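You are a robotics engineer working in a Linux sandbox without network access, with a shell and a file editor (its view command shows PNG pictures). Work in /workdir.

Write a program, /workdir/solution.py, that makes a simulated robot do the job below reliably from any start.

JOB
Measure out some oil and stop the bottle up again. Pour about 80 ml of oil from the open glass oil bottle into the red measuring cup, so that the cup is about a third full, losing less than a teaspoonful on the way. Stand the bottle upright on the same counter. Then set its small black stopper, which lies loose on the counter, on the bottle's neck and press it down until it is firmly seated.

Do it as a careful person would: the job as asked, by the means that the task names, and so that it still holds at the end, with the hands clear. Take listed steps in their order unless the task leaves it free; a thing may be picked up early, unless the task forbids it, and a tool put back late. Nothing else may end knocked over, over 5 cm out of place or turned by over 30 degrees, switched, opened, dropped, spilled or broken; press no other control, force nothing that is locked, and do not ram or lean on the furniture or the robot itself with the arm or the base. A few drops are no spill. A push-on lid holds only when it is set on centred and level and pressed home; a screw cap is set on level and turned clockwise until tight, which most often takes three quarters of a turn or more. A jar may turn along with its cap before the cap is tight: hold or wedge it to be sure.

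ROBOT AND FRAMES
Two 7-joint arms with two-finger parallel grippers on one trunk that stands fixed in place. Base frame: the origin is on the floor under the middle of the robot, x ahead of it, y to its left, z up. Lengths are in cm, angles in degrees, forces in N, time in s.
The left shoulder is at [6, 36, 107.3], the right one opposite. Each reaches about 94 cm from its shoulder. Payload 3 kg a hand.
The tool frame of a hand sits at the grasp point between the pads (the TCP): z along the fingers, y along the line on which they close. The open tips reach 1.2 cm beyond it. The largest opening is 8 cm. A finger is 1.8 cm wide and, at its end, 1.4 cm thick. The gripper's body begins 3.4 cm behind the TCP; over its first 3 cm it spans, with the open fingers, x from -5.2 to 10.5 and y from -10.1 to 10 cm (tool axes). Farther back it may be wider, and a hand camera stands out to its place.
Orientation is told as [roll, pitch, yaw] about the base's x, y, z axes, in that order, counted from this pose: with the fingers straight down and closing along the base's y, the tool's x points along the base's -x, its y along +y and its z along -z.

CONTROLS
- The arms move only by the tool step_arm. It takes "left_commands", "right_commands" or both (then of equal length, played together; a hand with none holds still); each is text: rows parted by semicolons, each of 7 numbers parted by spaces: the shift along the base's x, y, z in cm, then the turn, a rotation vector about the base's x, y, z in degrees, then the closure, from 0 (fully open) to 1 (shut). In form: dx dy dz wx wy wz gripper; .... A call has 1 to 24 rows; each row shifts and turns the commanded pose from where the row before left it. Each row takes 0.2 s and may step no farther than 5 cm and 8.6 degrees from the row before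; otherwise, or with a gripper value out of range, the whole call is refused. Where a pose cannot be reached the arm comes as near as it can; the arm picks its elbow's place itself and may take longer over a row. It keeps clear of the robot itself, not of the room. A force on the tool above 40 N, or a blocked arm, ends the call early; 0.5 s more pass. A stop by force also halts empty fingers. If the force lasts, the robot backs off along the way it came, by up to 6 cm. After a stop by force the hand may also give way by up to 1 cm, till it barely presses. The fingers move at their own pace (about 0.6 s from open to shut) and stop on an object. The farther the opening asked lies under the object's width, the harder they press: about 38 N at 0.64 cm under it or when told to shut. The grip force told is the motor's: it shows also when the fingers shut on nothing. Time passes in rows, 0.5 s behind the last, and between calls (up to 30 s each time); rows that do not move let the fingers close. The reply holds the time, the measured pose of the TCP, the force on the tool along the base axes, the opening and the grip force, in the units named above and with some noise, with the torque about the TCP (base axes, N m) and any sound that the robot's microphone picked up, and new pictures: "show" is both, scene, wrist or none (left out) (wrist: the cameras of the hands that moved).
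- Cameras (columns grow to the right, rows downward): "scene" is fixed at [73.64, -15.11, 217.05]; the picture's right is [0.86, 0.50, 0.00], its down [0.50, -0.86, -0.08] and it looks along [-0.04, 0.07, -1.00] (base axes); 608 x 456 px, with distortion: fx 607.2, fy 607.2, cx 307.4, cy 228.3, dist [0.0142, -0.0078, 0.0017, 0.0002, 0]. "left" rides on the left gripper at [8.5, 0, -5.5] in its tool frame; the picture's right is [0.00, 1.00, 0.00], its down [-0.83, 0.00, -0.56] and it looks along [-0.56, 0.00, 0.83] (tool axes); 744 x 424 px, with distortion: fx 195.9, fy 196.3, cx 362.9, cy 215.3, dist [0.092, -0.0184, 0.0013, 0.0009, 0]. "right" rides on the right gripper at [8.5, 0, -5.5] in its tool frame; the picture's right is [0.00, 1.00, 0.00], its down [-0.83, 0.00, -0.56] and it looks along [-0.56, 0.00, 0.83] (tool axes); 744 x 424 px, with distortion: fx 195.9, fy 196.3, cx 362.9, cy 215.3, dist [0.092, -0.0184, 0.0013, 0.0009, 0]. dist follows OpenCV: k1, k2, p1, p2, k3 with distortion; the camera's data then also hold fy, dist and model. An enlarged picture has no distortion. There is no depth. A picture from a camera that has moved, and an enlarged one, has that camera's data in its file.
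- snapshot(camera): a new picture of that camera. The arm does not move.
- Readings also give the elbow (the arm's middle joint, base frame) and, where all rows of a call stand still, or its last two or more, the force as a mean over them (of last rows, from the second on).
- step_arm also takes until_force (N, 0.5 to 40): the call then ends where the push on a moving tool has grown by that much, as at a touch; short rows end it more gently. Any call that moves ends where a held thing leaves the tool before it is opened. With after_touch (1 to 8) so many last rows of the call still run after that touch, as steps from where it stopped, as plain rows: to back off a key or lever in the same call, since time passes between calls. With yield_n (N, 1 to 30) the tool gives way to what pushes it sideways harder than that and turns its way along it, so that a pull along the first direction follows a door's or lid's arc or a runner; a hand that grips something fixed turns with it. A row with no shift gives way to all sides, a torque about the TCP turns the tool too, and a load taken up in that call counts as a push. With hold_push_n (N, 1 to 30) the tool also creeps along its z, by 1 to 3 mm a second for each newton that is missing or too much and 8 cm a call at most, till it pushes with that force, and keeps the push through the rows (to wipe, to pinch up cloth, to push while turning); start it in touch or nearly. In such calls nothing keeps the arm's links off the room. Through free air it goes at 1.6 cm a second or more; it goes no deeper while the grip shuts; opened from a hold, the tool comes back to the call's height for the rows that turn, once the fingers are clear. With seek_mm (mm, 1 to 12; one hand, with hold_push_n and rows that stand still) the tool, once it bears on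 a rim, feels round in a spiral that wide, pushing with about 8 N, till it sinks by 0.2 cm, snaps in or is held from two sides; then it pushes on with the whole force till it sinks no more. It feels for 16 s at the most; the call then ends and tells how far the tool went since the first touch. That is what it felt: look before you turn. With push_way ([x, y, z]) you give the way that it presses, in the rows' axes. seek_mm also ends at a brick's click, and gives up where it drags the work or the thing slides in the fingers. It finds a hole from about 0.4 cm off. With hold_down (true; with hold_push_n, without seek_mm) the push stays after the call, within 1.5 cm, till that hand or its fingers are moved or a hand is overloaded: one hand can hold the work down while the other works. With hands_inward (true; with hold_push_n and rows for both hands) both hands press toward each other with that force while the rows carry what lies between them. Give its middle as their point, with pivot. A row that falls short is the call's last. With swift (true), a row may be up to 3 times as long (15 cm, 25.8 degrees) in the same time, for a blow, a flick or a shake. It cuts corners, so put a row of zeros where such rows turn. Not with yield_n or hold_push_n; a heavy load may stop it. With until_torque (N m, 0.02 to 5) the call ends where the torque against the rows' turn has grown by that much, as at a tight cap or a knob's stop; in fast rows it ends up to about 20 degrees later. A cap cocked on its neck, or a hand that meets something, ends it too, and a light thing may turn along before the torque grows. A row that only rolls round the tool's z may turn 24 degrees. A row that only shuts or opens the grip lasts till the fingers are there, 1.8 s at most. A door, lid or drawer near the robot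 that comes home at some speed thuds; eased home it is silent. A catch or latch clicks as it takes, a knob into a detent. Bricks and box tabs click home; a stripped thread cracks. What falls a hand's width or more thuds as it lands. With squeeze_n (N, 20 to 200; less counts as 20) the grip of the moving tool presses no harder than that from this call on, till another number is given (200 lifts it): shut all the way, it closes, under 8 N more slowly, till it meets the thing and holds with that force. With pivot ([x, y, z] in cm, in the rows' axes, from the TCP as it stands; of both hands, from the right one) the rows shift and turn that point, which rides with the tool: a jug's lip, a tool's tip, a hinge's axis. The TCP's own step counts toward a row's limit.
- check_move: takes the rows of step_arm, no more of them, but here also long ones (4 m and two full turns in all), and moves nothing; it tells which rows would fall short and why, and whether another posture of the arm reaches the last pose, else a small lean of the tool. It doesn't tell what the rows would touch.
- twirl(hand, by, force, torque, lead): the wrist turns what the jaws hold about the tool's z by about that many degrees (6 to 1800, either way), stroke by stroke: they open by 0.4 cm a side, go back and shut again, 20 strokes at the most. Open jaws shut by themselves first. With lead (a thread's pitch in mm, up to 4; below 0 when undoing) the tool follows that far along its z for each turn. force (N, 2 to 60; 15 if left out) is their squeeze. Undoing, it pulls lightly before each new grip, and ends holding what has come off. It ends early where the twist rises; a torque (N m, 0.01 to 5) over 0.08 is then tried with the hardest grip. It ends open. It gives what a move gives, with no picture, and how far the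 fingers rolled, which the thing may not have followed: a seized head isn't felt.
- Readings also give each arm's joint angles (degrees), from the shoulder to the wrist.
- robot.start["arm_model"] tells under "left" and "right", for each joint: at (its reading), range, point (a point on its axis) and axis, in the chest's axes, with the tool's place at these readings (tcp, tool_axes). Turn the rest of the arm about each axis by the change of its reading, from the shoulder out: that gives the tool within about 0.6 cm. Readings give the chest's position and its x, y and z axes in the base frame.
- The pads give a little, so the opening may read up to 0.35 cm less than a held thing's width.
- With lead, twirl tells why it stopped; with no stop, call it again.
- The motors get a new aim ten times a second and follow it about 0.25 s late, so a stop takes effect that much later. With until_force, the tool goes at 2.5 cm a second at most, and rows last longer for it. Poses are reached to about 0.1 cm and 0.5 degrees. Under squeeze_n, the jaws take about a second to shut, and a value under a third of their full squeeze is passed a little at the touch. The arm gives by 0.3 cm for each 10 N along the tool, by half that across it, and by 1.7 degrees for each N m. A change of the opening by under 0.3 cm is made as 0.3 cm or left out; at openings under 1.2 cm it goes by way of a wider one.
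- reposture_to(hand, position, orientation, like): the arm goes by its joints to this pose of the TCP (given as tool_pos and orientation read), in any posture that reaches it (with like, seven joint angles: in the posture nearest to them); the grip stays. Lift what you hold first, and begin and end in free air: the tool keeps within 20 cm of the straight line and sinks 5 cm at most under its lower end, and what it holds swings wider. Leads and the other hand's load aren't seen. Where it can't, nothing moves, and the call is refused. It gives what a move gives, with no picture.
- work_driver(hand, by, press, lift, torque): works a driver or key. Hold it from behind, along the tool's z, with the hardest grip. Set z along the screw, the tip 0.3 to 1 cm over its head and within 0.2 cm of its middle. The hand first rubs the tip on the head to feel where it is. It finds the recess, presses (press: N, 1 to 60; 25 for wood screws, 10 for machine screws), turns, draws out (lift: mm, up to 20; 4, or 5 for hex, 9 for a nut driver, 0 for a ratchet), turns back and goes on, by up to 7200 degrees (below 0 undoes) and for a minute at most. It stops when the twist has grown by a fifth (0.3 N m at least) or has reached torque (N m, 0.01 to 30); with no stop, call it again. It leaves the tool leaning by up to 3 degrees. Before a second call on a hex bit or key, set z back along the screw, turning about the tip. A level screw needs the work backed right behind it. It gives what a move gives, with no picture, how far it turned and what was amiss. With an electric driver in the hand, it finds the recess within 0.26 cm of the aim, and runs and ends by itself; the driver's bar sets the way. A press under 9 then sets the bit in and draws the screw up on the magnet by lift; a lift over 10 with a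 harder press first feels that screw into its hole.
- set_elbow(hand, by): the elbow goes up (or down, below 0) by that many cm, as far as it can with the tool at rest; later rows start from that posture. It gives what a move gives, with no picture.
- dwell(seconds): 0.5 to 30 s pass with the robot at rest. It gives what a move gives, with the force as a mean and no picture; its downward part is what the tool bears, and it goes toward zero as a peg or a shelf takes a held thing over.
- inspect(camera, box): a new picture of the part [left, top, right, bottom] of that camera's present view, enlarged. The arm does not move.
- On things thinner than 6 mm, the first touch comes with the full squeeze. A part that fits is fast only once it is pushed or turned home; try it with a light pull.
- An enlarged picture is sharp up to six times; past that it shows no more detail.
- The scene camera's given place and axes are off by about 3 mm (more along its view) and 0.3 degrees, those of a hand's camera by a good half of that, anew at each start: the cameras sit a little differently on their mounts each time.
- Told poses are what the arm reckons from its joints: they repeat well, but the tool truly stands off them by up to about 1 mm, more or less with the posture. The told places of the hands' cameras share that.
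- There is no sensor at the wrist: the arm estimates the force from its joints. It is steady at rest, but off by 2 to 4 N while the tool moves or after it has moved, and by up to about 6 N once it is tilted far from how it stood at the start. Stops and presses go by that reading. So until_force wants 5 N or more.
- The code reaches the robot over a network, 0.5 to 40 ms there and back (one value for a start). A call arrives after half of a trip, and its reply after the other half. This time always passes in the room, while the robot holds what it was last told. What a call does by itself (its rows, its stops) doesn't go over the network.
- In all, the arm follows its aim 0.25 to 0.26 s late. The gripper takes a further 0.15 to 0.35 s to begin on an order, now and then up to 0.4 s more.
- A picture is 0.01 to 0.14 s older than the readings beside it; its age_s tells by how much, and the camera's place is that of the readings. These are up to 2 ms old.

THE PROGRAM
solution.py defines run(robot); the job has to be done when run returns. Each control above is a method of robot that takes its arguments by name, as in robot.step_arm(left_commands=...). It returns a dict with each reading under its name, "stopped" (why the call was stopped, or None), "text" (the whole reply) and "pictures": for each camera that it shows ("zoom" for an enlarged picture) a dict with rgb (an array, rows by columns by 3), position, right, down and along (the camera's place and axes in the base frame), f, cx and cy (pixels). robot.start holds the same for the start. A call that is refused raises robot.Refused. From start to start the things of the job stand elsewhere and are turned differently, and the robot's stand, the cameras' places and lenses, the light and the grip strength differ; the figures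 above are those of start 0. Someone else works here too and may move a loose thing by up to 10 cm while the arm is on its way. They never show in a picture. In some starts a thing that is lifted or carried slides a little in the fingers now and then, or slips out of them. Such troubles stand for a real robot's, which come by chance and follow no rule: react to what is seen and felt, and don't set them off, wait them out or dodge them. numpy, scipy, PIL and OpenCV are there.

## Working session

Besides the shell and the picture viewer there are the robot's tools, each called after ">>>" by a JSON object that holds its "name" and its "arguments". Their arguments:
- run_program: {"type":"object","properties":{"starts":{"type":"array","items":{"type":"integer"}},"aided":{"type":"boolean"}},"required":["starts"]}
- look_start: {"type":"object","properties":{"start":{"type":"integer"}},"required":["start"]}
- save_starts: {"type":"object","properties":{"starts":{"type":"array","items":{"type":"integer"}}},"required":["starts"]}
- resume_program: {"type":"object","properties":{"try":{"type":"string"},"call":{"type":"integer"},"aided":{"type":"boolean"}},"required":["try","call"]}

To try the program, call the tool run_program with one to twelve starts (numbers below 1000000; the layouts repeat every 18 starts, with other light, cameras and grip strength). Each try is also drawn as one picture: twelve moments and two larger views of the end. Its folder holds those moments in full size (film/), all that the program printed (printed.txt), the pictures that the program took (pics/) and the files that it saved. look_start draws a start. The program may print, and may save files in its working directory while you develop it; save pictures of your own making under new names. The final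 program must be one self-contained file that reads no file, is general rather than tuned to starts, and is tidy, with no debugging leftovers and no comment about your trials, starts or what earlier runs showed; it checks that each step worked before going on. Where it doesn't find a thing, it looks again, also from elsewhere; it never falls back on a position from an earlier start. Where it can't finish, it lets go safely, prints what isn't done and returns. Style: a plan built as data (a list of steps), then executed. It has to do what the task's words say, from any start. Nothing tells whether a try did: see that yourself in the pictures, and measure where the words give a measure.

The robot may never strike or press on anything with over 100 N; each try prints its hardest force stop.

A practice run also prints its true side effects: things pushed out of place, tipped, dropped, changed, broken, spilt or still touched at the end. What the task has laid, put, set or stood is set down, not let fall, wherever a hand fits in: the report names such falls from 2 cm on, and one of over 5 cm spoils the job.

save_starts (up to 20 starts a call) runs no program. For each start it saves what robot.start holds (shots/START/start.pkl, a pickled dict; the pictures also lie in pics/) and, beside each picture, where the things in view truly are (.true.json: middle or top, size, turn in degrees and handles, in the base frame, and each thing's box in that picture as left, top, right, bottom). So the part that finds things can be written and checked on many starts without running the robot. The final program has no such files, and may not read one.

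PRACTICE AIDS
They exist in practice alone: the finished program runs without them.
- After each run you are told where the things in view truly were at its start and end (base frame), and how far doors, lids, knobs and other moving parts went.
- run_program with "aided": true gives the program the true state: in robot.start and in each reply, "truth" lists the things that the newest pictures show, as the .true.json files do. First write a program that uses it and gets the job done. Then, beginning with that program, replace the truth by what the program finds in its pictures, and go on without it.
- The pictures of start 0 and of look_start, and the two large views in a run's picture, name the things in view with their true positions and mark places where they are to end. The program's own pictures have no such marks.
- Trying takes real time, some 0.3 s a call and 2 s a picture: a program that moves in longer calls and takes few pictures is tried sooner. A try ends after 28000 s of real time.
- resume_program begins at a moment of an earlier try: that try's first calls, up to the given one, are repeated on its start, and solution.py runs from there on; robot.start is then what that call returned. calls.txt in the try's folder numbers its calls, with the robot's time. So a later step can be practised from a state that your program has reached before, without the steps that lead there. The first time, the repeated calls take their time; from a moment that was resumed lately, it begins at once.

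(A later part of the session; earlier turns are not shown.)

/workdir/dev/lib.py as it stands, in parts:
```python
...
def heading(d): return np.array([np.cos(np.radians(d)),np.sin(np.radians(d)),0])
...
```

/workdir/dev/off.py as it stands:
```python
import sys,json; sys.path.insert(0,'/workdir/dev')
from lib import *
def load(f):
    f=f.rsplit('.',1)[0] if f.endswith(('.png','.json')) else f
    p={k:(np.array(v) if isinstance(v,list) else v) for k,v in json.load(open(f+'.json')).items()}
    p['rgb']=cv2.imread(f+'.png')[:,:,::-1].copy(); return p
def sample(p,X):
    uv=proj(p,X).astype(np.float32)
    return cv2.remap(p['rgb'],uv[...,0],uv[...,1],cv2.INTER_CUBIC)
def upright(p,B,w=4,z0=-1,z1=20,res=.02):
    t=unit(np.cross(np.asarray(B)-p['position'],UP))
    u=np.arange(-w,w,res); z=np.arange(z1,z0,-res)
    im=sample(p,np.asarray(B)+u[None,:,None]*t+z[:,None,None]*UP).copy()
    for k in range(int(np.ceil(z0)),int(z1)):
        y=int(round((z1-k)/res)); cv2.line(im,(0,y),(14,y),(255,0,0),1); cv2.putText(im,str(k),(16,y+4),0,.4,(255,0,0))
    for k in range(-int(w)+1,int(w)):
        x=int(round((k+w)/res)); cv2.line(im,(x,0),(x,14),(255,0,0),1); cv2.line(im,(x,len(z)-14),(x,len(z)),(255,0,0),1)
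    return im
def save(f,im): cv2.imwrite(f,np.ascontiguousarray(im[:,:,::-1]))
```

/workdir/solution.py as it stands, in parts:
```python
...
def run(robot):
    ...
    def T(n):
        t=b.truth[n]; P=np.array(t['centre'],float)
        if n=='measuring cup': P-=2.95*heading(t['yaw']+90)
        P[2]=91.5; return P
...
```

```bash
cd /workdir; cat mont.py; for s in 0 1 3 4 5 6 7 8 9 10 11 12; do echo == $s; grep -E '^(survey|pre|in|lift|cup|stood|stop|slift|press|end)' runs/009_start$s/printed.txt | cut -c1-220; done | head -150
```

```text
import sys,cv2,numpy as np
out=sys.argv[1]; n=int(sys.argv[2]); sc=float(sys.argv[3]); fs=sys.argv[4:]
ims=[]
for f in fs:
    im=cv2.imread(f)
    im=cv2.resize(im,None,fx=sc,fy=sc,interpolation=cv2.INTER_AREA if sc<1 else cv2.INTER_CUBIC)
    cv2.putText(im,'/'.join(f.replace('/pics','').split('/')[-2:]),(4,14),0,0.45,(0,255,255),1)
    ims.append(im)
h=max(i.shape[0] for i in ims); w=max(i.shape[1] for i in ims)
M=np.zeros((h*((len(ims)+n-1)//n),w*n,3),np.uint8)
for k,i in enumerate(ims): M[k//n*h:k//n*h+i.shape[0],k%n*w:k%n*w+i.shape[1]]=i
cv2.imwrite(out,M)
== 0
survey 2.5 TCP [44.67, -18.97, 133.41] 8.0 B ([74.1, -15.1, 100.7], 0) C ([82.1, 8.9, 94.0], 0) S ([71.4, -4.0, 92.6], 0)
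pre16 11.1 TCP [58.2, -13.71, 100.57] 8.0 B ([74.1, -15.1, 100.7], 0) C ([82.1, 8.9, 94.0], 0) S ([71.4, -4.0, 92.6], 0)
pre7 12.3 TCP [67.16, -14.5, 100.52] 8.0 B ([74.1, -15.1, 100.7], 0) C ([82.1, 8.9, 94.0], 0) S ([71.4, -4.0, 92.6], 0)
in 13.6 TCP [74.11, -15.12, 100.44] 8.0 B ([74.1, -15.1, 100.7], 0) C ([82.1, 8.9, 94.0], 0) S ([71.4, -4.0, 92.6], 0)
lift 17.0 TCP [74.12, -15.07, 108.54] 5.3 B ([74.1, -15.1, 108.8], 0) C ([82.1, 8.9, 94.0], 0) S ([71.4, -4.0, 92.6], 0)
cup 17.0 TCP [74.12, -15.07, 108.54] 5.3 B ([74.1, -15.1, 108.8], 0) C ([82.1, 8.9, 94.0], 0) S ([71.4, -4.0, 92.6], 0)
stood 60.9 TCP [58.17, -13.66, 100.46] 8.0 B ([74.2, -15.1, 100.7], 0) C ([82.1, 8.9, 94.0], 0) S ([71.4, -4.0, 92.6], 0)
stop24 73.0 TCP [71.5, -4.08, 115.6] 4.99 B ([74.2, -15.1, 100.7], 0) C ([82.1, 8.9, 94.0], 0) S ([71.4, -4.0, 92.6], 0)
stop7 75.5 TCP [71.34, -3.97, 98.38] 4.99 B ([74.2, -15.1, 100.7], 0) C ([82.1, 8.9, 94.0], 0) S ([71.4, -4.0, 92.6], 0)
slift 80.8 TCP [71.38, -3.97, 114.52] 2.42 B ([74.2, -15.1, 100.7], 0) C ([82.1, 8.9, 94.0], 0) S ([71.4, -4.0, 113.8], 0)
press 91.1 TCP [74.15, -15.13, 111.8] 2.42 B ([74.2, -15.1, 100.7], 0) C ([82.1, 8.9, 94.0], 0) S ([74.2, -15.1, 111.1], 0)
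end 97.5 TCP [74.11, -15.1, 121.49] 4.99 B ([74.1, -15.2, 100.7], 0) C ([82.1, 8.9, 94.0], 0) S ([74.1, -15.2, 111.1], 0)
== 1
survey 3.5 TCP [60.97, -28.59, 130.71] 8.02 B ([78.1, -16.3, 100.7], 0) C ([76.9, 3.9, 94.0], 0) S ([66.2, -9.0, 92.6], 0)
pre16 13.8 TCP [62.09, -14.86, 100.52] 8.02 B ([78.1, -16.3, 100.7], 0) C ([76.9, 3.9, 94.0], 0) S ([66.2, -9.0, 92.6], 0)
pre7 15.2 TCP [71.15, -15.73, 100.44] 8.02 B ([78.1, -16.3, 100.7], 0) C ([76.9, 3.9, 94.0], 0) S ([66.2, -9.0, 92.6], 0)
in 16.6 TCP [78.1, -16.3, 100.53] 8.02 B ([78.1, -16.3, 100.7], 0) C ([76.9, 3.9, 94.0], 0) S ([66.2, -9.0, 92.6], 0)
lift 20.2 TCP [78.08, -16.29, 108.51] 5.28 B ([78.1, -16.3, 108.7], 0) C ([76.9, 3.9, 94.0], 0) S ([66.2, -9.0, 92.6], 0)
cup 20.2 TCP [78.08, -16.29, 108.51] 5.28 B ([78.1, -16.3, 108.7], 0) C ([76.9, 3.9, 94.0], 0) S ([66.2, -9.0, 92.6], 0)
stood 65.3 TCP [62.12, -14.95, 100.48] 7.98 B ([78.2, -16.3, 100.7], 0) C ([76.9, 3.9, 94.0], 0) S ([66.2, -9.0, 92.6], 0)
stop24 76.3 TCP [66.22, -9.04, 115.38] 4.98 B ([78.2, -16.3, 100.7], 0) C ([76.9, 3.9, 94.0], 0) S ([66.2, -9.0, 92.6], 0)
stop7 78.1 TCP [66.2, -8.95, 98.48] 4.98 B ([78.2, -16.3, 100.7], 0) C ([76.9, 3.9, 94.0], 0) S ([66.2, -9.0, 92.6], 0)
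slift 84.1 TCP [66.17, -9.05, 114.47] 2.43 B ([78.2, -16.3, 100.7], 0) C ([76.9, 3.9, 94.0], 0) S ([66.1, -9.1, 113.7], 1)
press 93.8 TCP [78.2, -16.3, 111.89] 2.43 B ([78.2, -16.3, 100.7], 0) C ([76.9, 3.9, 94.0], 0) S ([78.2, -16.3, 111.1], 0)
end 100.3 TCP [78.15, -16.29, 121.48] 5.02 B ([78.0, -16.5, 100.7], 0) C ([76.9, 3.9, 94.0], 0) S ([78.0, -16.5, 111.1], 0)
== 3
survey 2.8 TCP [59.45, -18.99, 128.35] 8.02 B ([71.7, -7.5, 100.7], 0) C ([71.9, 16.1, 94.0], 0) S ([68.1, 1.0, 92.6], 0)
pre16 12.2 TCP [55.65, -6.04, 100.47] 8.02 B ([71.7, -7.5, 100.7], 0) C ([71.9, 16.1, 94.0], 0) S ([68.1, 1.0, 92.6], 0)
pre7 13.6 TCP [64.78, -6.86, 100.57] 8.02 B ([71.7, -7.5, 100.7], 0) C ([71.9, 16.1, 94.0], 0) S ([68.1, 1.0, 92.6], 0)
in 14.9 TCP [71.68, -7.54, 100.41] 8.02 B ([71.7, -7.5, 100.7], 0) C ([71.9, 16.1, 94.0], 0) S ([68.1, 1.0, 92.6], 0)
lift 18.1 TCP [71.79, -7.52, 108.56] 5.36 B ([71.8, -7.5, 108.9], 0) C ([71.9, 16.1, 94.0], 0) S ([68.1, 1.0, 92.6], 0)
cup 18.1 TCP [71.79, -7.52, 108.56] 5.36 B ([71.8, -7.5, 108.9], 0) C ([71.9, 16.1, 94.0], 0) S ([68.1, 1.0, 92.6], 0)
stood 61.1 TCP [55.7, -6.02, 100.43] 8.02 B ([71.9, -7.6, 100.7], 0) C ([71.9, 16.1, 94.0], 0) S ([68.1, 1.0, 92.6], 0)
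stop24 74.3 TCP [68.1, 1.1, 115.52] 5.02 B ([71.9, -7.6, 100.7], 0) C ([71.9, 16.1, 94.0], 0) S ([68.1, 1.0, 92.6], 0)
stop7 76.2 TCP [68.1, 0.98, 98.53] 5.02 B ([71.9, -7.6, 100.7], 0) C ([71.9, 16.1, 94.0], 0) S ([68.1, 1.0, 92.6], 0)
slift 81.5 TCP [68.08, 0.94, 114.46] 2.43 B ([71.9, -7.6, 100.7], 0) C ([71.9, 16.1, 94.0], 0) S ([68.1, 0.9, 113.7], 1)
press 92.5 TCP [71.9, -7.64, 111.94] 2.43 B ([72.0, -7.6, 100.8], 0) C ([71.9, 16.1, 94.0], 0) S ([71.9, -7.6, 111.1], 0)
end 99.2 TCP [71.79, -7.55, 121.46] 5.02 B ([71.9, -8.0, 100.7], 0) C ([71.9, 16.1, 94.0], 0) S ([71.9, -8.0, 111.1], 0)
== 4
survey 2.7 TCP [63.17, -29.87, 127.02] 8.0 B ([85.1, -11.3, 100.7], 0) C ([72.6, 8.9, 94.0], 0) S ([61.9, -4.0, 92.6], 0)
pre16 12.5 TCP [69.17, -9.88, 100.44] 8.0 B ([85.1, -11.3, 100.7], 0) C ([72.6, 8.9, 94.0], 0) S ([61.9, -4.0, 92.6], 0)
pre7 13.8 TCP [78.21, -10.7, 100.51] 8.0 B ([85.1, -11.3, 100.7], 0) C ([72.6, 8.9, 94.0], 0) S ([61.9, -4.0, 92.6], 0)
in 15.1 TCP [85.06, -11.3, 100.57] 8.0 B ([85.1, -11.3, 100.7], 0) C ([72.6, 8.9, 94.0], 0) S ([61.9, -4.0, 92.6], 0)
lift 18.6 TCP [85.12, -11.29, 108.43] 5.28 B ([85.2, -11.3, 108.6], 0) C ([72.6, 8.9, 94.0], 0) S ([61.9, -4.0, 92.6], 0)
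cup 18.6 TCP [85.12, -11.29, 108.43] 5.28 B ([85.2, -11.3, 108.6], 0) C ([72.6, 8.9, 94.0], 0) S ([61.9, -4.0, 92.6], 0)
stood 62.9 TCP [62.61, -9.96, 100.47] 7.96 B ([78.6, -11.3, 100.7], 0) C ([72.6, 8.9, 94.0], 0) S ([61.9, -4.0, 92.6], 0)
stop24 74.4 TCP [61.86, -4.02, 115.58] 4.98 B ([78.6, -11.3, 100.7], 0) C ([72.6, 8.9, 94.0], 0) S ([61.9, -4.0, 92.6], 0)
stop7 76.1 TCP [61.94, -4.09, 98.46] 4.98 B ([78.6, -11.3, 100.7], 0) C ([72.6, 8.9, 94.0], 0) S ([61.9, -4.0, 92.6], 0)
slift 81.7 TCP [61.91, -3.98, 114.51] 2.43 B ([78.6, -11.3, 100.7], 0) C ([72.6, 8.9, 94.0], 0) S ([61.9, -4.0, 113.8], 0)
press 91.5 TCP [78.6, -11.3, 111.81] 2.43 B ([78.6, -11.3, 100.8], 0) C ([72.6, 8.9, 94.0], 0) S ([78.6, -11.3, 111.1], 0)
end 97.7 TCP [78.57, -11.29, 121.4] 5.04 B ([78.4, -11.3, 100.7], 0) C ([72.6, 8.9, 94.0], 0) S ([78.4, -11.3, 111.1], 0)
== 5
survey 2.3 TCP [47.33, -26.11, 127.99] 8.0 B ([79.8, -18.2, 100.7], 0) C ([85.2, 3.9, 94.0], 0) S ([74.5, -9.0, 92.6], 0)
pre16 11.3 TCP [63.85, -16.77, 100.51] 8.0 B ([79.8, -18.2, 100.7], 0) C ([85.2, 3.9, 94.0], 0) S ([74.5, -9.0, 92.6], 0)
pre7 12.7 TCP [72.87, -17.68, 100.52] 8.0 B ([79.8, -18.2, 100.7], 0) C ([85.2, 3.9, 94.0], 0) S ([74.5, -9.0, 92.6], 0)
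in 14.1 TCP [79.76, -18.23, 100.45] 8.0 B ([79.8, -18.2, 100.7], 0) C ([85.2, 3.9, 94.0], 0) S ([74.5, -9.0, 92.6], 0)
lift 17.5 TCP [79.86, -18.25, 108.47] 5.34 B ([80.0, -18.2, 108.7], 0) C ([85.2, 3.9, 94.0], 0) S ([74.5, -9.0, 92.6], 0)
cup 17.5 TCP [79.86, -18.25, 108.47] 5.34 B ([80.0, -18.2, 108.7], 0) C ([85.2, 3.9, 94.0], 0) S ([74.5, -9.0, 92.6], 0)
stood 62.5 TCP [63.83, -16.8, 100.52] 7.96 B ([79.9, -18.4, 100.7], 0) C ([85.2, 3.9, 94.0], 0) S ([74.5, -9.0, 92.6], 0)
stop24 74.2 TCP [74.52, -9.02, 115.61] 4.96 B ([79.9, -18.4, 100.7], 0) C ([85.2, 3.9, 94.0], 0) S ([74.5, -9.0, 92.6], 0)
stop7 75.9 TCP [74.5, -8.99, 98.52] 4.96 B ([79.9, -18.4, 100.7], 0) C ([85.2, 3.9, 94.0], 0) S ([74.5, -9.0, 92.6], 0)
slift 81.3 TCP [74.5, -8.95, 114.47] 2.4 B ([79.9, -18.4, 100.7], 0) C ([85.2, 3.9, 94.0], 0) S ([74.5, -9.0, 113.5], 0)
press 92.1 TCP [79.92, -18.41, 112.1] 2.4 B ([80.0, -18.4, 100.8], 0) C ([85.2, 3.9, 94.0], 0) S ([79.9, -18.4, 111.1], 0)
end 98.3 TCP [79.89, -18.43, 121.5] 5.0 B ([79.9, -18.4, 100.7], 0) C ([85.2, 3.9, 94.0], 0) S ([79.9, -18.4, 111.1], 0)
== 6
survey 2.6 TCP [47.44, -23.43, 124.89] 8.01 B ([93.1, -8.2, 100.7], 0) C ([82.9, 13.9, 94.0], 0) S ([72.2, 1.0, 92.6], 0)
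pre16 12.2 TCP [77.15, -6.81, 100.42] 8.01 B ([93.1, -8.2, 100.7], 0) C ([82.9, 13.9, 94.0], 0) S ([72.2, 1.0, 92.6], 0)
pre7 13.5 TCP [86.08, -7.69, 100.48] 8.01 B ([93.1, -8.2, 100.7], 0) C ([82.9, 13.9, 94.0], 0) S ([72.2, 1.0, 92.6], 0)
in 14.9 TCP [93.1, -8.19, 100.54] 8.01 B ([93.1, -8.2, 100.7], 0) C ([82.9, 13.9, 94.0], 0) S ([72.2, 1.0, 92.6], 0)
lift 18.4 TCP [93.11, -8.14, 108.48] 5.29 B ([93.1, -8.1, 108.7], 0) C ([82.9, 13.9, 94.0], 0) S ([72.2, 1.0, 92.6], 0)
cup 18.4 TCP [93.11, -8.14, 108.48] 5.29 B ([93.1, -8.1, 108.7], 0) C ([82.9, 13.9, 94.0], 0) S ([72.2, 1.0, 92.6], 0)
stood 63.7 TCP [61.71, -6.79, 100.44] 7.98 B ([77.7, -8.2, 100.7], 0) C ([82.9, 13.9, 94.0], 0) S ([72.2, 1.0, 92.6], 0)
stop24 75.7 TCP [72.17, 1.0, 115.49] 4.98 B ([77.7, -8.2, 100.7], 0) C ([82.9, 13.9, 94.0], 0) S ([72.2, 1.0, 92.6], 0)
stop7 77.4 TCP [72.28, 0.95, 98.46] 4.98 B ([77.7, -8.2, 100.7], 0) C ([82.9, 13.9, 94.0], 0) S ([72.2, 1.0, 92.6], 0)
slift 82.9 TCP [72.16, 0.95, 114.38] 2.44 B ([77.7, -8.2, 100.7], 0) C ([82.9, 13.9, 94.0], 0) S ([72.2, 1.0, 113.6], 1)
press 93.1 TCP [77.73, -8.32, 111.86] 2.44 B ([77.7, -8.2, 100.8], 0) C ([82.9, 13.9, 94.0], 0) S ([77.8, -8.2, 111.1], 0)
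end 99.5 TCP [77.67, -8.19, 121.41] 5.04 B ([77.5, -8.2, 100.7], 0) C ([82.9, 13.9, 94.0], 0) S ([77.5, -8.2, 111.1], 0)
== 7
survey 2.8 TCP [44.26, -28.67, 132.78] 8.01 B ([88.5, -16.2, 100.7], 0) C ([81.2, 9.7, 94.0], 0) S ([73.2, -4.0, 92.6], 0)
pre16 12.2 TCP [72.54, -14.82, 100.53] 8.01 B ([88.5, -16.2, 100.7], 0) C ([81.2, 9.7, 94.0], 0) S ([73.2, -4.0, 92.6], 0)
pre7 13.6 TCP [81.54, -15.62, 100.36] 8.01 B ([88.5, -16.2, 100.7], 0) C ([81.2, 9.7, 94.0], 0) S ([73.2, -4.0, 92.6], 0)
in 14.9 TCP [88.5, -16.18, 100.56] 8.01 B ([88.5, -16.2, 100.7], 0) C ([81.2, 9.7, 94.0], 0) S ([73.2, -4.0, 92.6], 0)
lift 18.5 TCP [88.52, -16.2, 108.44] 5.32 B ([88.5, -16.2, 108.6], 0) C ([81.2, 9.7, 94.0], 0) S ([73.2, -4.0, 92.6], 0)
cup 18.5 TCP [88.52, -16.2, 108.44] 5.32 B ([88.5, -16.2, 108.6], 0) C ([81.2, 9.7, 94.0], 0) S ([73.2, -4.0, 92.6], 0)
stood 63.5 TCP [64.0, -14.83, 100.53] 7.97 B ([80.1, -16.2, 100.7], 0) C ([81.2, 9.7, 94.0], 0) S ([73.2, -4.0, 92.6], 0)
stop24 75.6 TCP [73.15, -3.96, 115.6] 4.96 B ([80.1, -16.2, 100.7], 0) C ([81.2, 9.7, 94.0], 0) S ([73.2, -4.0, 92.6], 0)
stop7 77.4 TCP [73.26, -4.01, 98.43] 4.96 B ([80.1, -16.2, 100.7], 0) C ([81.2, 9.7, 94.0], 0) S ([73.2, -4.0, 92.6], 0)
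slift 82.8 TCP [73.22, -4.02, 114.45] 2.43 B ([80.1, -16.2, 100.7], 0) C ([81.2, 9.7, 94.0], 0) S ([73.2, -4.0, 113.8], 1)
press 93.6 TCP [80.14, -16.16, 111.73] 2.43 B ([80.1, -16.2, 100.8], 0) C ([81.2, 9.7, 94.0], 0) S ([80.1, -16.1, 111.1], 0)
end 100.1 TCP [79.99, -16.2, 121.56] 5.03 B ([80.0, -16.4, 100.7], 0) C ([81.2, 9.7, 94.0], 0) S ([80.0, -16.4, 111.1], 0)
== 8
survey 2.9 TCP [50.91, -17.86, 133.45] 8.01 B ([69.6, -11.5, 100.7], 0) C ([74.9, 13.9, 94.0], 0) S ([64.2, 1.0, 92.6], 0)
pre16 11.5 TCP [53.56, -10.14, 100.57] 8.01 B ([69.6, -11.5, 100.7], 0) C ([74.9, 13.9, 94.0], 0) S ([64.2, 1.0, 92.6], 0)
pre7 12.9 TCP [62.72, -10.87, 100.51] 8.01 B ([69.6, -11.5, 100.7], 0) C ([74.9, 13.9, 94.0], 0) S ([64.2, 1.0, 92.6], 0)
in 14.3 TCP [69.52, -11.53, 100.52] 8.01 B ([69.6, -11.5, 100.7], 0) C ([74.9, 13.9, 94.0], 0) S ([64.2, 1.0, 92.6], 0)
lift 17.6 TCP [69.58, -11.51, 108.48] 5.36 B ([69.6, -11.5, 108.7], 0) C ([74.9, 13.9, 94.0], 0) S ([64.2, 1.0, 92.6], 0)
cup 17.6 TCP [69.58, -11.51, 108.48] 5.36 B ([69.6, -11.5, 108.7], 0) C ([74.9, 13.9, 94.0], 0) S ([64.2, 1.0, 92.6], 0)
stood 60.7 TCP [53.67, -10.14, 100.42] 7.96 B ([70.4, -11.5, 100.7], 0) C ([74.9, 13.9, 94.0], 0) S ([64.2, 1.0, 92.6], 0)
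stop24 72.6 TCP [64.16, 1.01, 115.52] 4.94 B ([70.4, -11.5, 100.7], 0) C ([74.9, 13.9, 94.0], 0) S ([64.2, 1.0, 92.6], 0)
stop7 74.3 TCP [64.28, 0.95, 98.5] 4.94 B ([70.4, -11.5, 100.7], 0) C ([74.9, 13.9, 94.0], 0) S ([64.2, 1.0, 92.6], 0)
slift 80.6 TCP [64.12, 0.94, 114.46] 2.42 B ([70.4, -11.5, 100.7], 0) C ([74.9, 13.9, 94.0], 0) S ([64.1, 1.0, 113.7], 0)
press 90.1 TCP [70.41, -11.54, 111.84] 2.42 B ([70.4, -11.6, 100.8], 0) C ([74.9, 13.9, 94.0], 0) S ([70.4, -11.5, 111.1], 0)
end 96.2 TCP [70.34, -11.52, 121.51] 5.02 B ([70.4, -11.6, 100.7], 0) C ([74.9, 13.9, 94.0], 0) S ([70.4, -11.6, 111.1], 0)
== 9
survey 3.0 TCP [48.76, -26.43, 127.66] 8.0 B ([88.0, -14.5, 100.7], 0) C ([74.2, 10.2, 94.0], 0) S ([66.4, -4.0, 92.6], 0)
pre16 12.2 TCP [72.07, -13.12, 100.51] 8.0 B ([88.0, -14.5, 100.7], 0) C ([74.2, 10.2, 94.0], 0) S ([66.4, -4.0, 92.6], 0)
pre7 13.3 TCP [81.01, -13.95, 100.46] 8.0 B ([88.0, -14.5, 100.7], 0) C ([74.2, 10.2, 94.0], 0) S ([66.4, -4.0, 92.6], 0)
in 14.7 TCP [88.04, -14.52, 100.57] 8.0 B ([88.0, -14.5, 100.7], 0) C ([74.2, 10.2, 94.0], 0) S ([66.4, -4.0, 92.6], 0)
lift 17.9 TCP [87.98, -14.38, 108.45] 5.31 B ([87.9, -14.4, 108.7], 0) C ([74.2, 10.2, 94.0], 0) S ([66.4, -4.0, 92.6], 0)
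cup 17.9 TCP [87.98, -14.38, 108.45] 5.31 B ([87.9, -14.4, 108.7], 0) C ([74.2, 10.2, 94.0], 0) S ([66.4, -4.0, 92.6], 0)
stood 62.3 TCP [63.53, -13.16, 100.51] 8.0 B ([79.5, -14.5, 100.7], 0) C ([74.2, 10.2, 94.0], 0) S ([66.4, -4.0, 92.6], 0)
stop24 73.3 TCP [66.38, -4.01, 115.51] 5.0 B ([79.5, -14.5, 100.7], 0) C ([74.2, 10.2, 94.0], 0) S ([66.4, -4.0, 92.6], 0)
stop7 75.1 TCP [66.39, -3.97, 98.49] 5.0 B ([79.5, -14.5, 100.7], 0) C ([74.2, 10.2, 94.0], 0) S ([66.4, -4.0, 92.6], 0)
slift 80.6 TCP [66.47, -4.01, 114.52] 2.44 B ([79.5, -14.5, 100.7], 0) C ([74.2, 10.2, 94.0], 0) S ([66.5, -4.0, 113.9], 0)
press 90.7 TCP [79.45, -14.53, 111.77] 2.44 B ([79.5, -14.5, 100.8], 0) C ([74.2, 10.2, 94.0], 0) S ([79.5, -14.5, 111.1], 0)
end 96.7 TCP [79.51, -14.49, 121.55] 5.04 B ([79.4, -14.5, 100.7], 0) C ([74.2, 10.2, 94.0], 0) S ([79.4, -14.5, 111.1], 0)
== 10
survey 2.9 TCP [48.66, -28.8, 133.43] 8.0 B ([73.1, -12.5, 100.7], 0) C ([74.3, 11.1, 94.0], 0) S ([67.6, -4.0, 92.6], 0)
pre16 11.6 TCP [57.07, -11.09, 100.43] 8.0 B ([73.1, -12.5, 100.7], 0) C ([74.3, 11.1, 94.0], 0) S ([67.6, -4.0, 92.6], 0)
pre7 12.9 TCP [66.12, -11.86, 100.57] 8.0 B ([73.1, -12.5, 100.7], 0) C ([74.3, 11.1, 94.0], 0) S ([67.6, -4.0, 92.6], 0)
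in 14.3 TCP [73.14, -12.59, 100.53] 8.0 B ([73.1, -12.5, 100.7], 0) C ([74.3, 11.1, 94.0], 0) S ([67.6, -4.0, 92.6], 0)
lift 17.6 TCP [73.07, -12.53, 108.46] 5.28 B ([73.0, -12.5, 108.7], 0) C ([74.3, 11.1, 94.0], 0) S ([67.6, -4.0, 92.6], 0)
cup 17.6 TCP [73.07, -12.53, 108.46] 5.28 B ([73.0, -12.5, 108.7], 0) C ([74.3, 11.1, 94.0], 0) S ([67.6, -4.0, 92.6], 0)
stood 62.1 TCP [57.2, -11.13, 100.43] 7.95 B ([73.2, -12.5, 100.7], 0) C ([74.3, 11.1, 94.0], 0) S ([67.6, -4.0, 92.6], 0)
stop24 73.0 TCP [67.68, -4.19, 115.52] 4.96 B ([73.2, -12.5, 100.7], 0) C ([74.3, 11.1, 94.0], 0) S ([67.6, -4.0, 92.6], 0)
stop7 74.8 TCP [67.57, -3.95, 98.53] 4.96 B ([73.2, -12.5, 100.7], 0) C ([74.3, 11.1, 94.0], 0) S ([67.6, -4.0, 92.6], 0)
slift 80.2 TCP [67.61, -4.05, 114.49] 2.46 B ([73.2, -12.5, 100.7], 0) C ([74.3, 11.1, 94.0], 0) S ([67.6, -4.0, 113.8], 2)
press 90.9 TCP [73.24, -12.43, 111.74] 2.46 B ([73.2, -12.5, 100.8], 0) C ([74.3, 11.1, 94.0], 0) S ([73.2, -12.5, 111.1], 0)
end 97.3 TCP [73.24, -12.57, 121.54] 4.96 B ([73.1, -12.5, 100.7], 0) C ([74.3, 11.1, 94.0], 0) S ([73.1, -12.5, 111.1], 0)
== 11
survey 2.8 TCP [57.06, -28.17, 129.02] 8.01 B ([78.4, -17.2, 100.7], 0) C ([72.9, 8.9, 94.0], 0) S ([62.2, -4.0, 92.6], 0)
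pre16 11.7 TCP [62.46, -15.75, 100.5] 8.01 B ([78.4, -17.2, 100.7], 0) C ([72.9, 8.9, 94.0], 0) S ([62.2, -4.0, 92.6], 0)
pre7 13.0 TCP [71.51, -16.65, 100.51] 8.01 B ([78.4, -17.2, 100.7], 0) C ([72.9, 8.9, 94.0], 0) S ([62.2, -4.0, 92.6], 0)
in 14.4 TCP [78.35, -17.23, 100.53] 8.01 B ([78.4, -17.2, 100.7], 0) C ([72.9, 8.9, 94.0], 0) S ([62.2, -4.0, 92.6], 0)
lift 17.9 TCP [78.34, -17.19, 108.52] 5.33 B ([78.4, -17.1, 108.8], 0) C ([72.9, 8.9, 94.0], 0) S ([62.2, -4.0, 92.6], 0)
cup 17.9 TCP [78.34, -17.19, 108.52] 5.33 B ([78.4, -17.1, 108.7], 0) C ([72.9, 8.9, 94.0], 0) S ([62.2, -4.0, 92.6], 0)
stood 64.2 TCP [62.43, -15.86, 100.49] 8.01 B ([78.6, -17.1, 100.7], 0) C ([72.9, 8.9, 94.0], 0) S ([62.2, -4.0, 92.6], 0)
stop24 75.6 TCP [62.3, -4.01, 115.52] 4.99 B ([78.6, -17.1, 100.7], 0) C ([72.9, 8.9, 94.0], 0) S ([62.2, -4.0, 92.6], 0)
stop7 77.4 TCP [62.16, -4.0, 98.47] 4.99 B ([78.6, -17.1, 100.7], 0) C ([72.9, 8.9, 94.0], 0) S ([62.2, -4.0, 92.6], 0)
slift 83.1 TCP [62.15, -3.91, 114.54] 2.42 B ([78.6, -17.1, 100.7], 0) C ([72.9, 8.9, 94.0], 0) S ([62.1, -3.9, 113.8], 0)
press 94.4 TCP [78.58, -17.17, 111.87] 2.42 B ([78.6, -17.1, 100.8], 0) C ([72.9, 8.9, 94.0], 0) S ([78.6, -17.1, 111.1], 0)
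end 100.9 TCP [78.61, -17.08, 121.49] 5.02 B ([78.5, -17.1, 100.7], 0) C ([72.9, 8.9, 94.0], 0) S ([78.5, -17.1, 111.1], 0)
== 12
survey 2.9 TCP [58.83, -35.13, 125.93] 8.0 B ([90.3, -20.9, 100.7], 0) C ([77.5, 3.9, 94.0], 0) S ([66.8, -9.0, 92.6], 0)
pre16 13.1 TCP [74.34, -19.52, 100.55] 8.0 B ([90.3, -20.9, 100.7], 0) C ([77.5, 3.9, 94.0], 0) S ([66.8, -9.0, 92.6], 0)
pre7 14.4 TCP [83.27, -20.32, 100.43] 8.0 B ([90.3, -20.9, 100.7], 0) C ([77.5, 3.9, 94.0], 0) S ([66.8, -9.0, 92.6], 0)
in 15.8 TCP [90.33, -20.91, 100.57] 8.0 B ([90.3, -20.9, 100.7], 0) C ([77.5, 3.9, 94.0], 0) S ([66.8, -9.0, 92.6], 0)
lift 19.0 TCP [90.34, -20.94, 108.46] 5.26 B ([90.3, -21.0, 108.7], 0) C ([77.5, 3.9, 94.0], 0) S ([66.8, -9.0, 92.6], 0)
cup 19.0 TCP [90.34, -20.94, 108.46] 5.26 B ([90.3, -21.0, 108.7], 0) C ([77.5, 3.9, 94.0], 0) S ([66.8, -9.0, 92.6], 0)
```

```bash
cd /workdir; cat > dev/data.py <<'E'
import sys,pickle,warnings; sys.path.insert(0,'/workdir/dev'); warnings.simplefilter('ignore')
from off import *
STARTS=[0,1,3,4,5,6,7,8,9,10,11,12]
_c={}
def log(s,run='009'):
    if (s,run) not in _c: _c[s,run]=pickle.load(open(f'/workdir/runs/{run}_start{s}/log.pkl','rb'))
    return _c[s,run]
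def get(s,tag,run='009'): return [e for e in log(s,run) if e['tag']==tag][-1]
def T(e,n):
    t=e['truth'][n]; P=np.array(t['centre'],float)
    if n=='measuring cup': P-=2.95*heading(t['yaw']+90)
    P[2]=91.5; return P
def tile(ims,nc,w=None,labels=None):
    if w: ims=[cv2.resize(i,(w,int(round(i.shape[0]*w/i.shape[1]))),interpolation=cv2.INTER_AREA) for i in ims]
    H=max(i.shape[0] for i in ims); W=max(i.shape[1] for i in ims); nr=-(-len(ims)//nc)
    o=np.zeros((nr*H,nc*W,3),np.uint8)
    for k,i in enumerate(ims):
        if i.ndim==2: i=np.dstack([i]*3)
        o[k//nc*H:k//nc*H+i.shape[0],k%nc*W:k%nc*W+i.shape[1]]=i
        if labels: cv2.putText(o,str(labels[k]),(k%nc*W+40,k//nc*H+16),0,.55,(0,0,255),2)
    return o
E
mkdir -p v; python3 -c "
import sys; sys.path.insert(0,'dev')
from data import *
e=get(0,'survey'); print({k:(v if k!='rgb' else v.shape) for k,v in e['pic'].items()}); print(e['truth'])
save('v/a.png',tile([get(s,'survey')['pic']['rgb'] for s in STARTS],4,480,STARTS))
save('v/b.png',tile([upright(get(s,'pre16')['pic'],T(get(s,'pre16'),'oil bottle'),res=.04) for s in STARTS]+[upright(get(s,'stood')['pic'],T(get(s,'stood'),'oil bottle'),res=.04) for s in STARTS],12,None,STARTS*2))
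"
```

```text
{'position': array([ 70.36,  18.6 , 127.  ]), 'right': array([ 0.92,  0.39, -0.01]), 'down': array([ 0.32, -0.72,  0.62]), 'along': array([ 0.24, -0.57, -0.78]), 'f': 368.4, 'cx': 402.0, 'cy': 229.8, 'age_s': 0.038, 'rgb': (423, 744, 3)}
{'oil bottle': {'name': 'oil bottle', 'centre': [74.1, -15.1, 100.7], 'size': [5.4, 5.4, 18.5], 'yaw': 68.0, 'tilt': 0, 'foot_top_z': [91.5, 110.0]}, 'measuring cup': {'name': 'measuring cup', 'centre': [82.1, 8.9, 94.0], 'size': [9.0, 14.9, 5.0], 'yaw': -105.0, 'tilt': 0, 'foot_top_z': [91.5, 96.5]}, 'right counter': {'name': 'right counter', 'top': [95.0, -30.0, 91.5], 'size': [74.0, 44.0], 'yaw': -90.0}, 'oil bottle stopper': {'name': 'oil bottle stopper', 'centre': [71.4, -4.0, 92.6], 'size': [2.6, 2.6, 2.2], 'yaw': -90.0, 'tilt': 0, 'foot_top_z': [91.5, 93.7]}, 'pepper mill top': {'name': 'pepper mill top', 'centre': [96.9, 9.7, 102.7], 'moves': 'turns', 'axis': [0.0, 0.0, 1.0], 'pivot': [96.9, 9.7, 101.4], 'now': -0.0, 'shut_open': [0.0, 360.0]}, 'small cup': {'name': 'small cup', 'centre': [84.4, -0.5, 93.8], 'size': [7.6, 7.4, 4.5], 'yaw': -90.0, 'tilt': 0, 'foot_top_z': [91.5, 96.0]}, 'salt mill top': {'name': 'salt mill top', 'centre': [96.6, 3.6, 102.7], 'moves': 'turns', 'axis': [0.0, 0.0, 1.0], 'pivot': [96.6, 3.6, 101.4], 'now': -0.0, 'shut_open': [0.0, 360.0]}, 'pepper mill': {'name': 'pepper mill', 'centre': [96.9, 9.7, 95.9], 'size': [5.4, 5.4, 8.8], 'yaw': -90.0, 'tilt': 0, 'foot_top_z': [91.5, 100.3]}, 'canister lid': {'name': 'canister lid', 'centre': [103.7, -0.4, 110.1], 'size': [4.7, 4.7, 1.2], 'yaw': -90.0, 'tilt': 0, 'foot_top_z': [109.5, 110.7]}, 'salt mill': {'name': 'salt mill', 'centre': [96.6, 3.6, 95.9], 'size': [5.4, 5.4, 8.8], 'yaw': -90.0, 'tilt': 0, 'foot_top_z': [91.5, 100.3]}, 'steel canister':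 {'name': 'steel canister', 'centre': [103.7, -0.4, 100.5], 'size': [5.8, 5.8, 18.0], 'yaw': -90.0, 'tilt': 0, 'foot_top_z': [91.5, 109.5]}, 'ladle': {'name': 'ladle', 'centre': [113.3, 3.7, 102.7], 'size': [8.0, 2.8, 27.5], 'yaw': 82.0, 'tilt': 37, 'foot_top_z': [90.4, 114.9]}, 'cooking spoon': {'name': 'cooking spoon', 'centre': [113.2, 0.3, 104.7], 'size': [5.2, 1.3, 31.5], 'yaw': 144.0, 'tilt': 37, 'foot_top_z': [91.6, 117.9]}, 'wooden spoon': {'name': 'wooden spoon', 'centre': [115.4, 5.9, 105.0], 'size': [5.0, 1.2, 30.0], 'yaw': -151.0, 'tilt': 34, 'foot_top_z': [91.5, 118.5]}}
```

View /workdir/v/a.png

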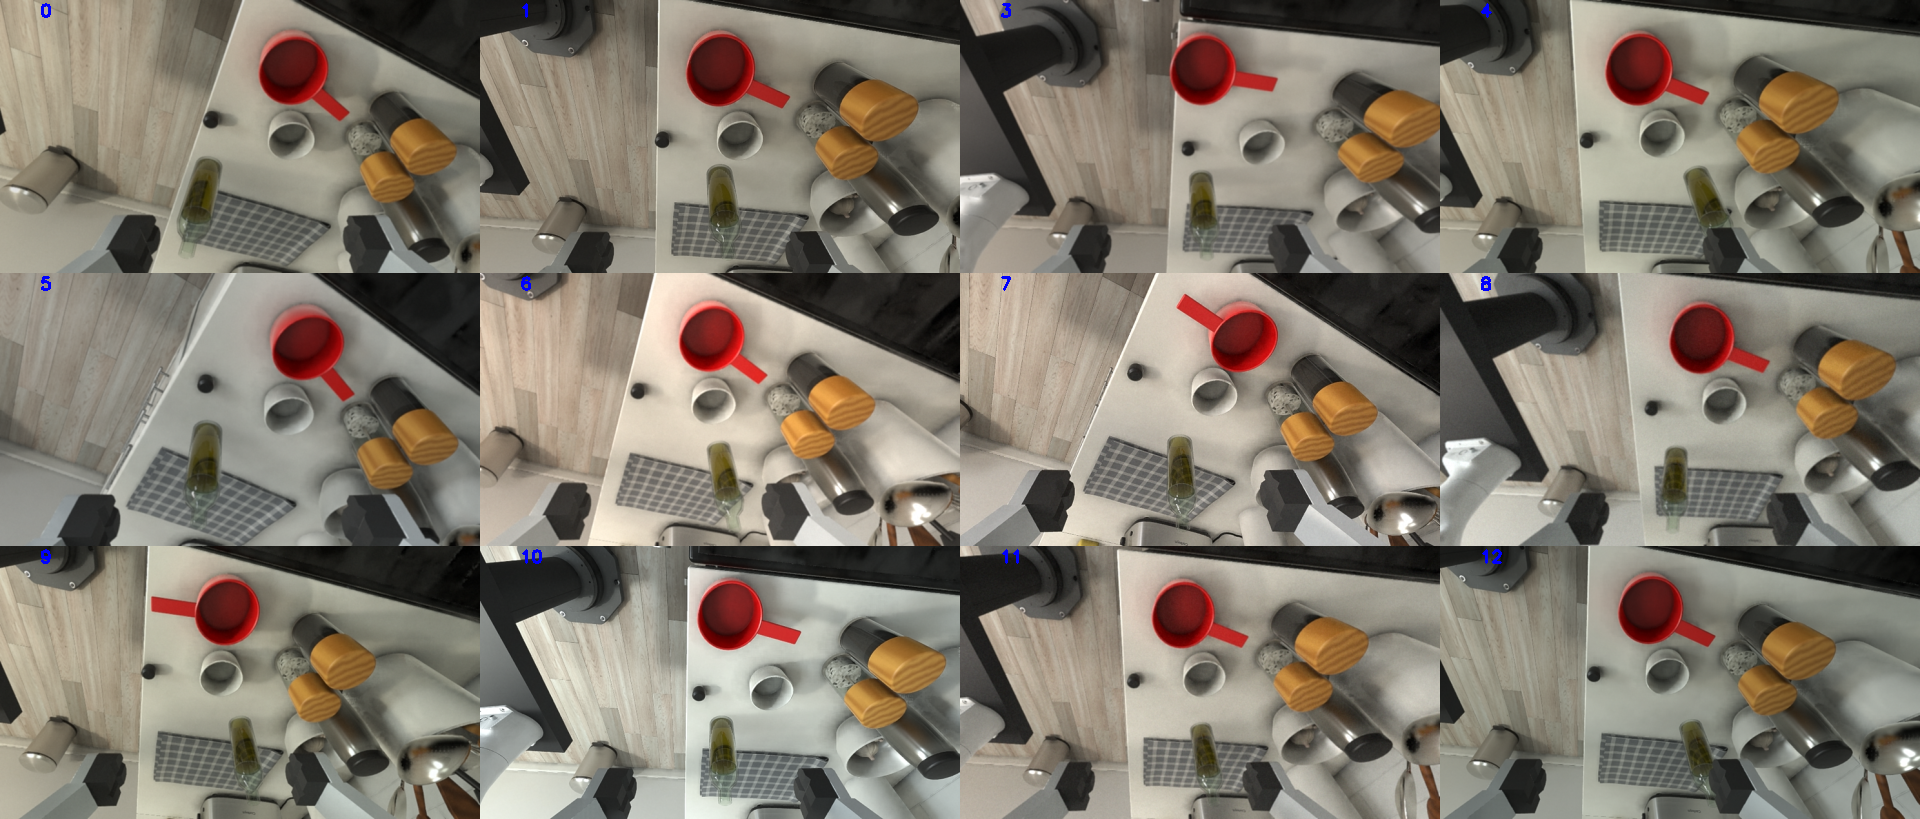

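View /workdir/v/b.png

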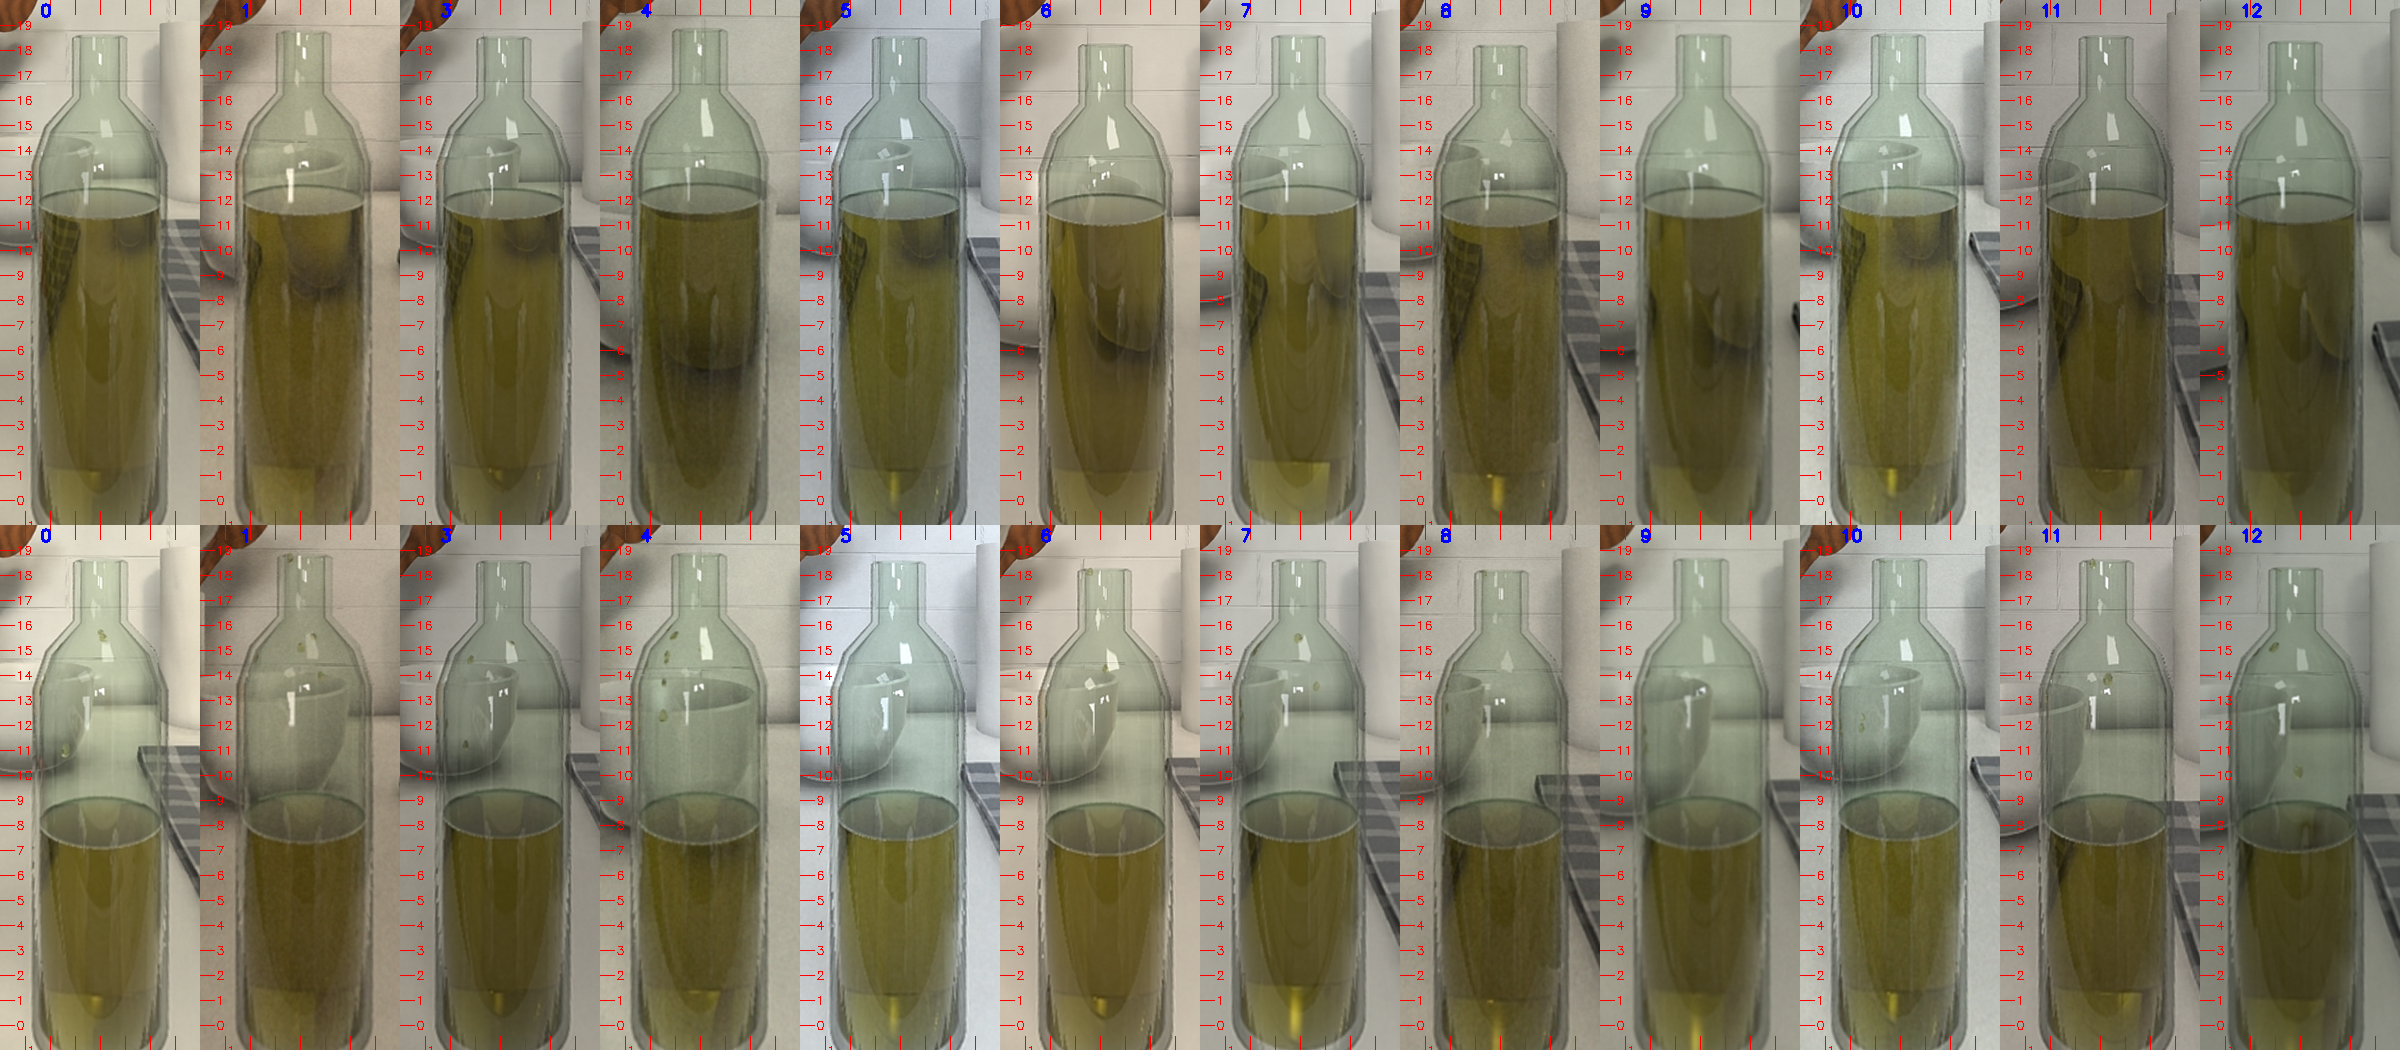

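```bash
cd /workdir; python3 -c "
import sys; sys.path.insert(0,'dev')
from data import *
tags=['cup','pour84','pour86','pour87','pour88','pour89','done']
save('v/a.png',tile([get(s,t)['pic']['rgb'] for s in [0,1,7,8] for t in tags],7,280,[f'{s} {t}' for s in [0,1,7,8] for t in tags]))
tags=['in','lift','tilted','tiltedL','back','stop24','stop7','slift','neckL','neckL2','neckR','press']
save('v/b.png',tile([cv2.resize(im,None,fx=min(480/im.shape[1],330/im.shape[0]),fy=min(480/im.shape[1],330/im.shape[0]),interpolation=cv2.INTER_AREA) for im in [get(8,t)['pic']['rgb'] for t in tags]],4,None,tags))
for t in tags+['cup','pre16','pre7']: p=get(8,t)['pic']; print(t,p['rgb'].shape,p['f'])
"
```

```text
in (424, 744, 3) 195.9
lift (424, 744, 3) 195.9
tilted (424, 744, 3) 195.9
tiltedL (423, 744, 3) 524.1
back (424, 744, 3) 195.9
stop24 (423, 744, 3) 463.8
stop7 (423, 744, 3) 651.0
slift (424, 744, 3) 195.9
neckL (423, 744, 3) 472.9
neckL2 (423, 744, 3) 1262.2
neckR (423, 744, 3) 347.2
press (423, 744, 3) 1262.2
cup (423, 744, 3) 872.6
pre16 (423, 744, 3) 383.4
pre7 (423, 744, 3) 260.7
```

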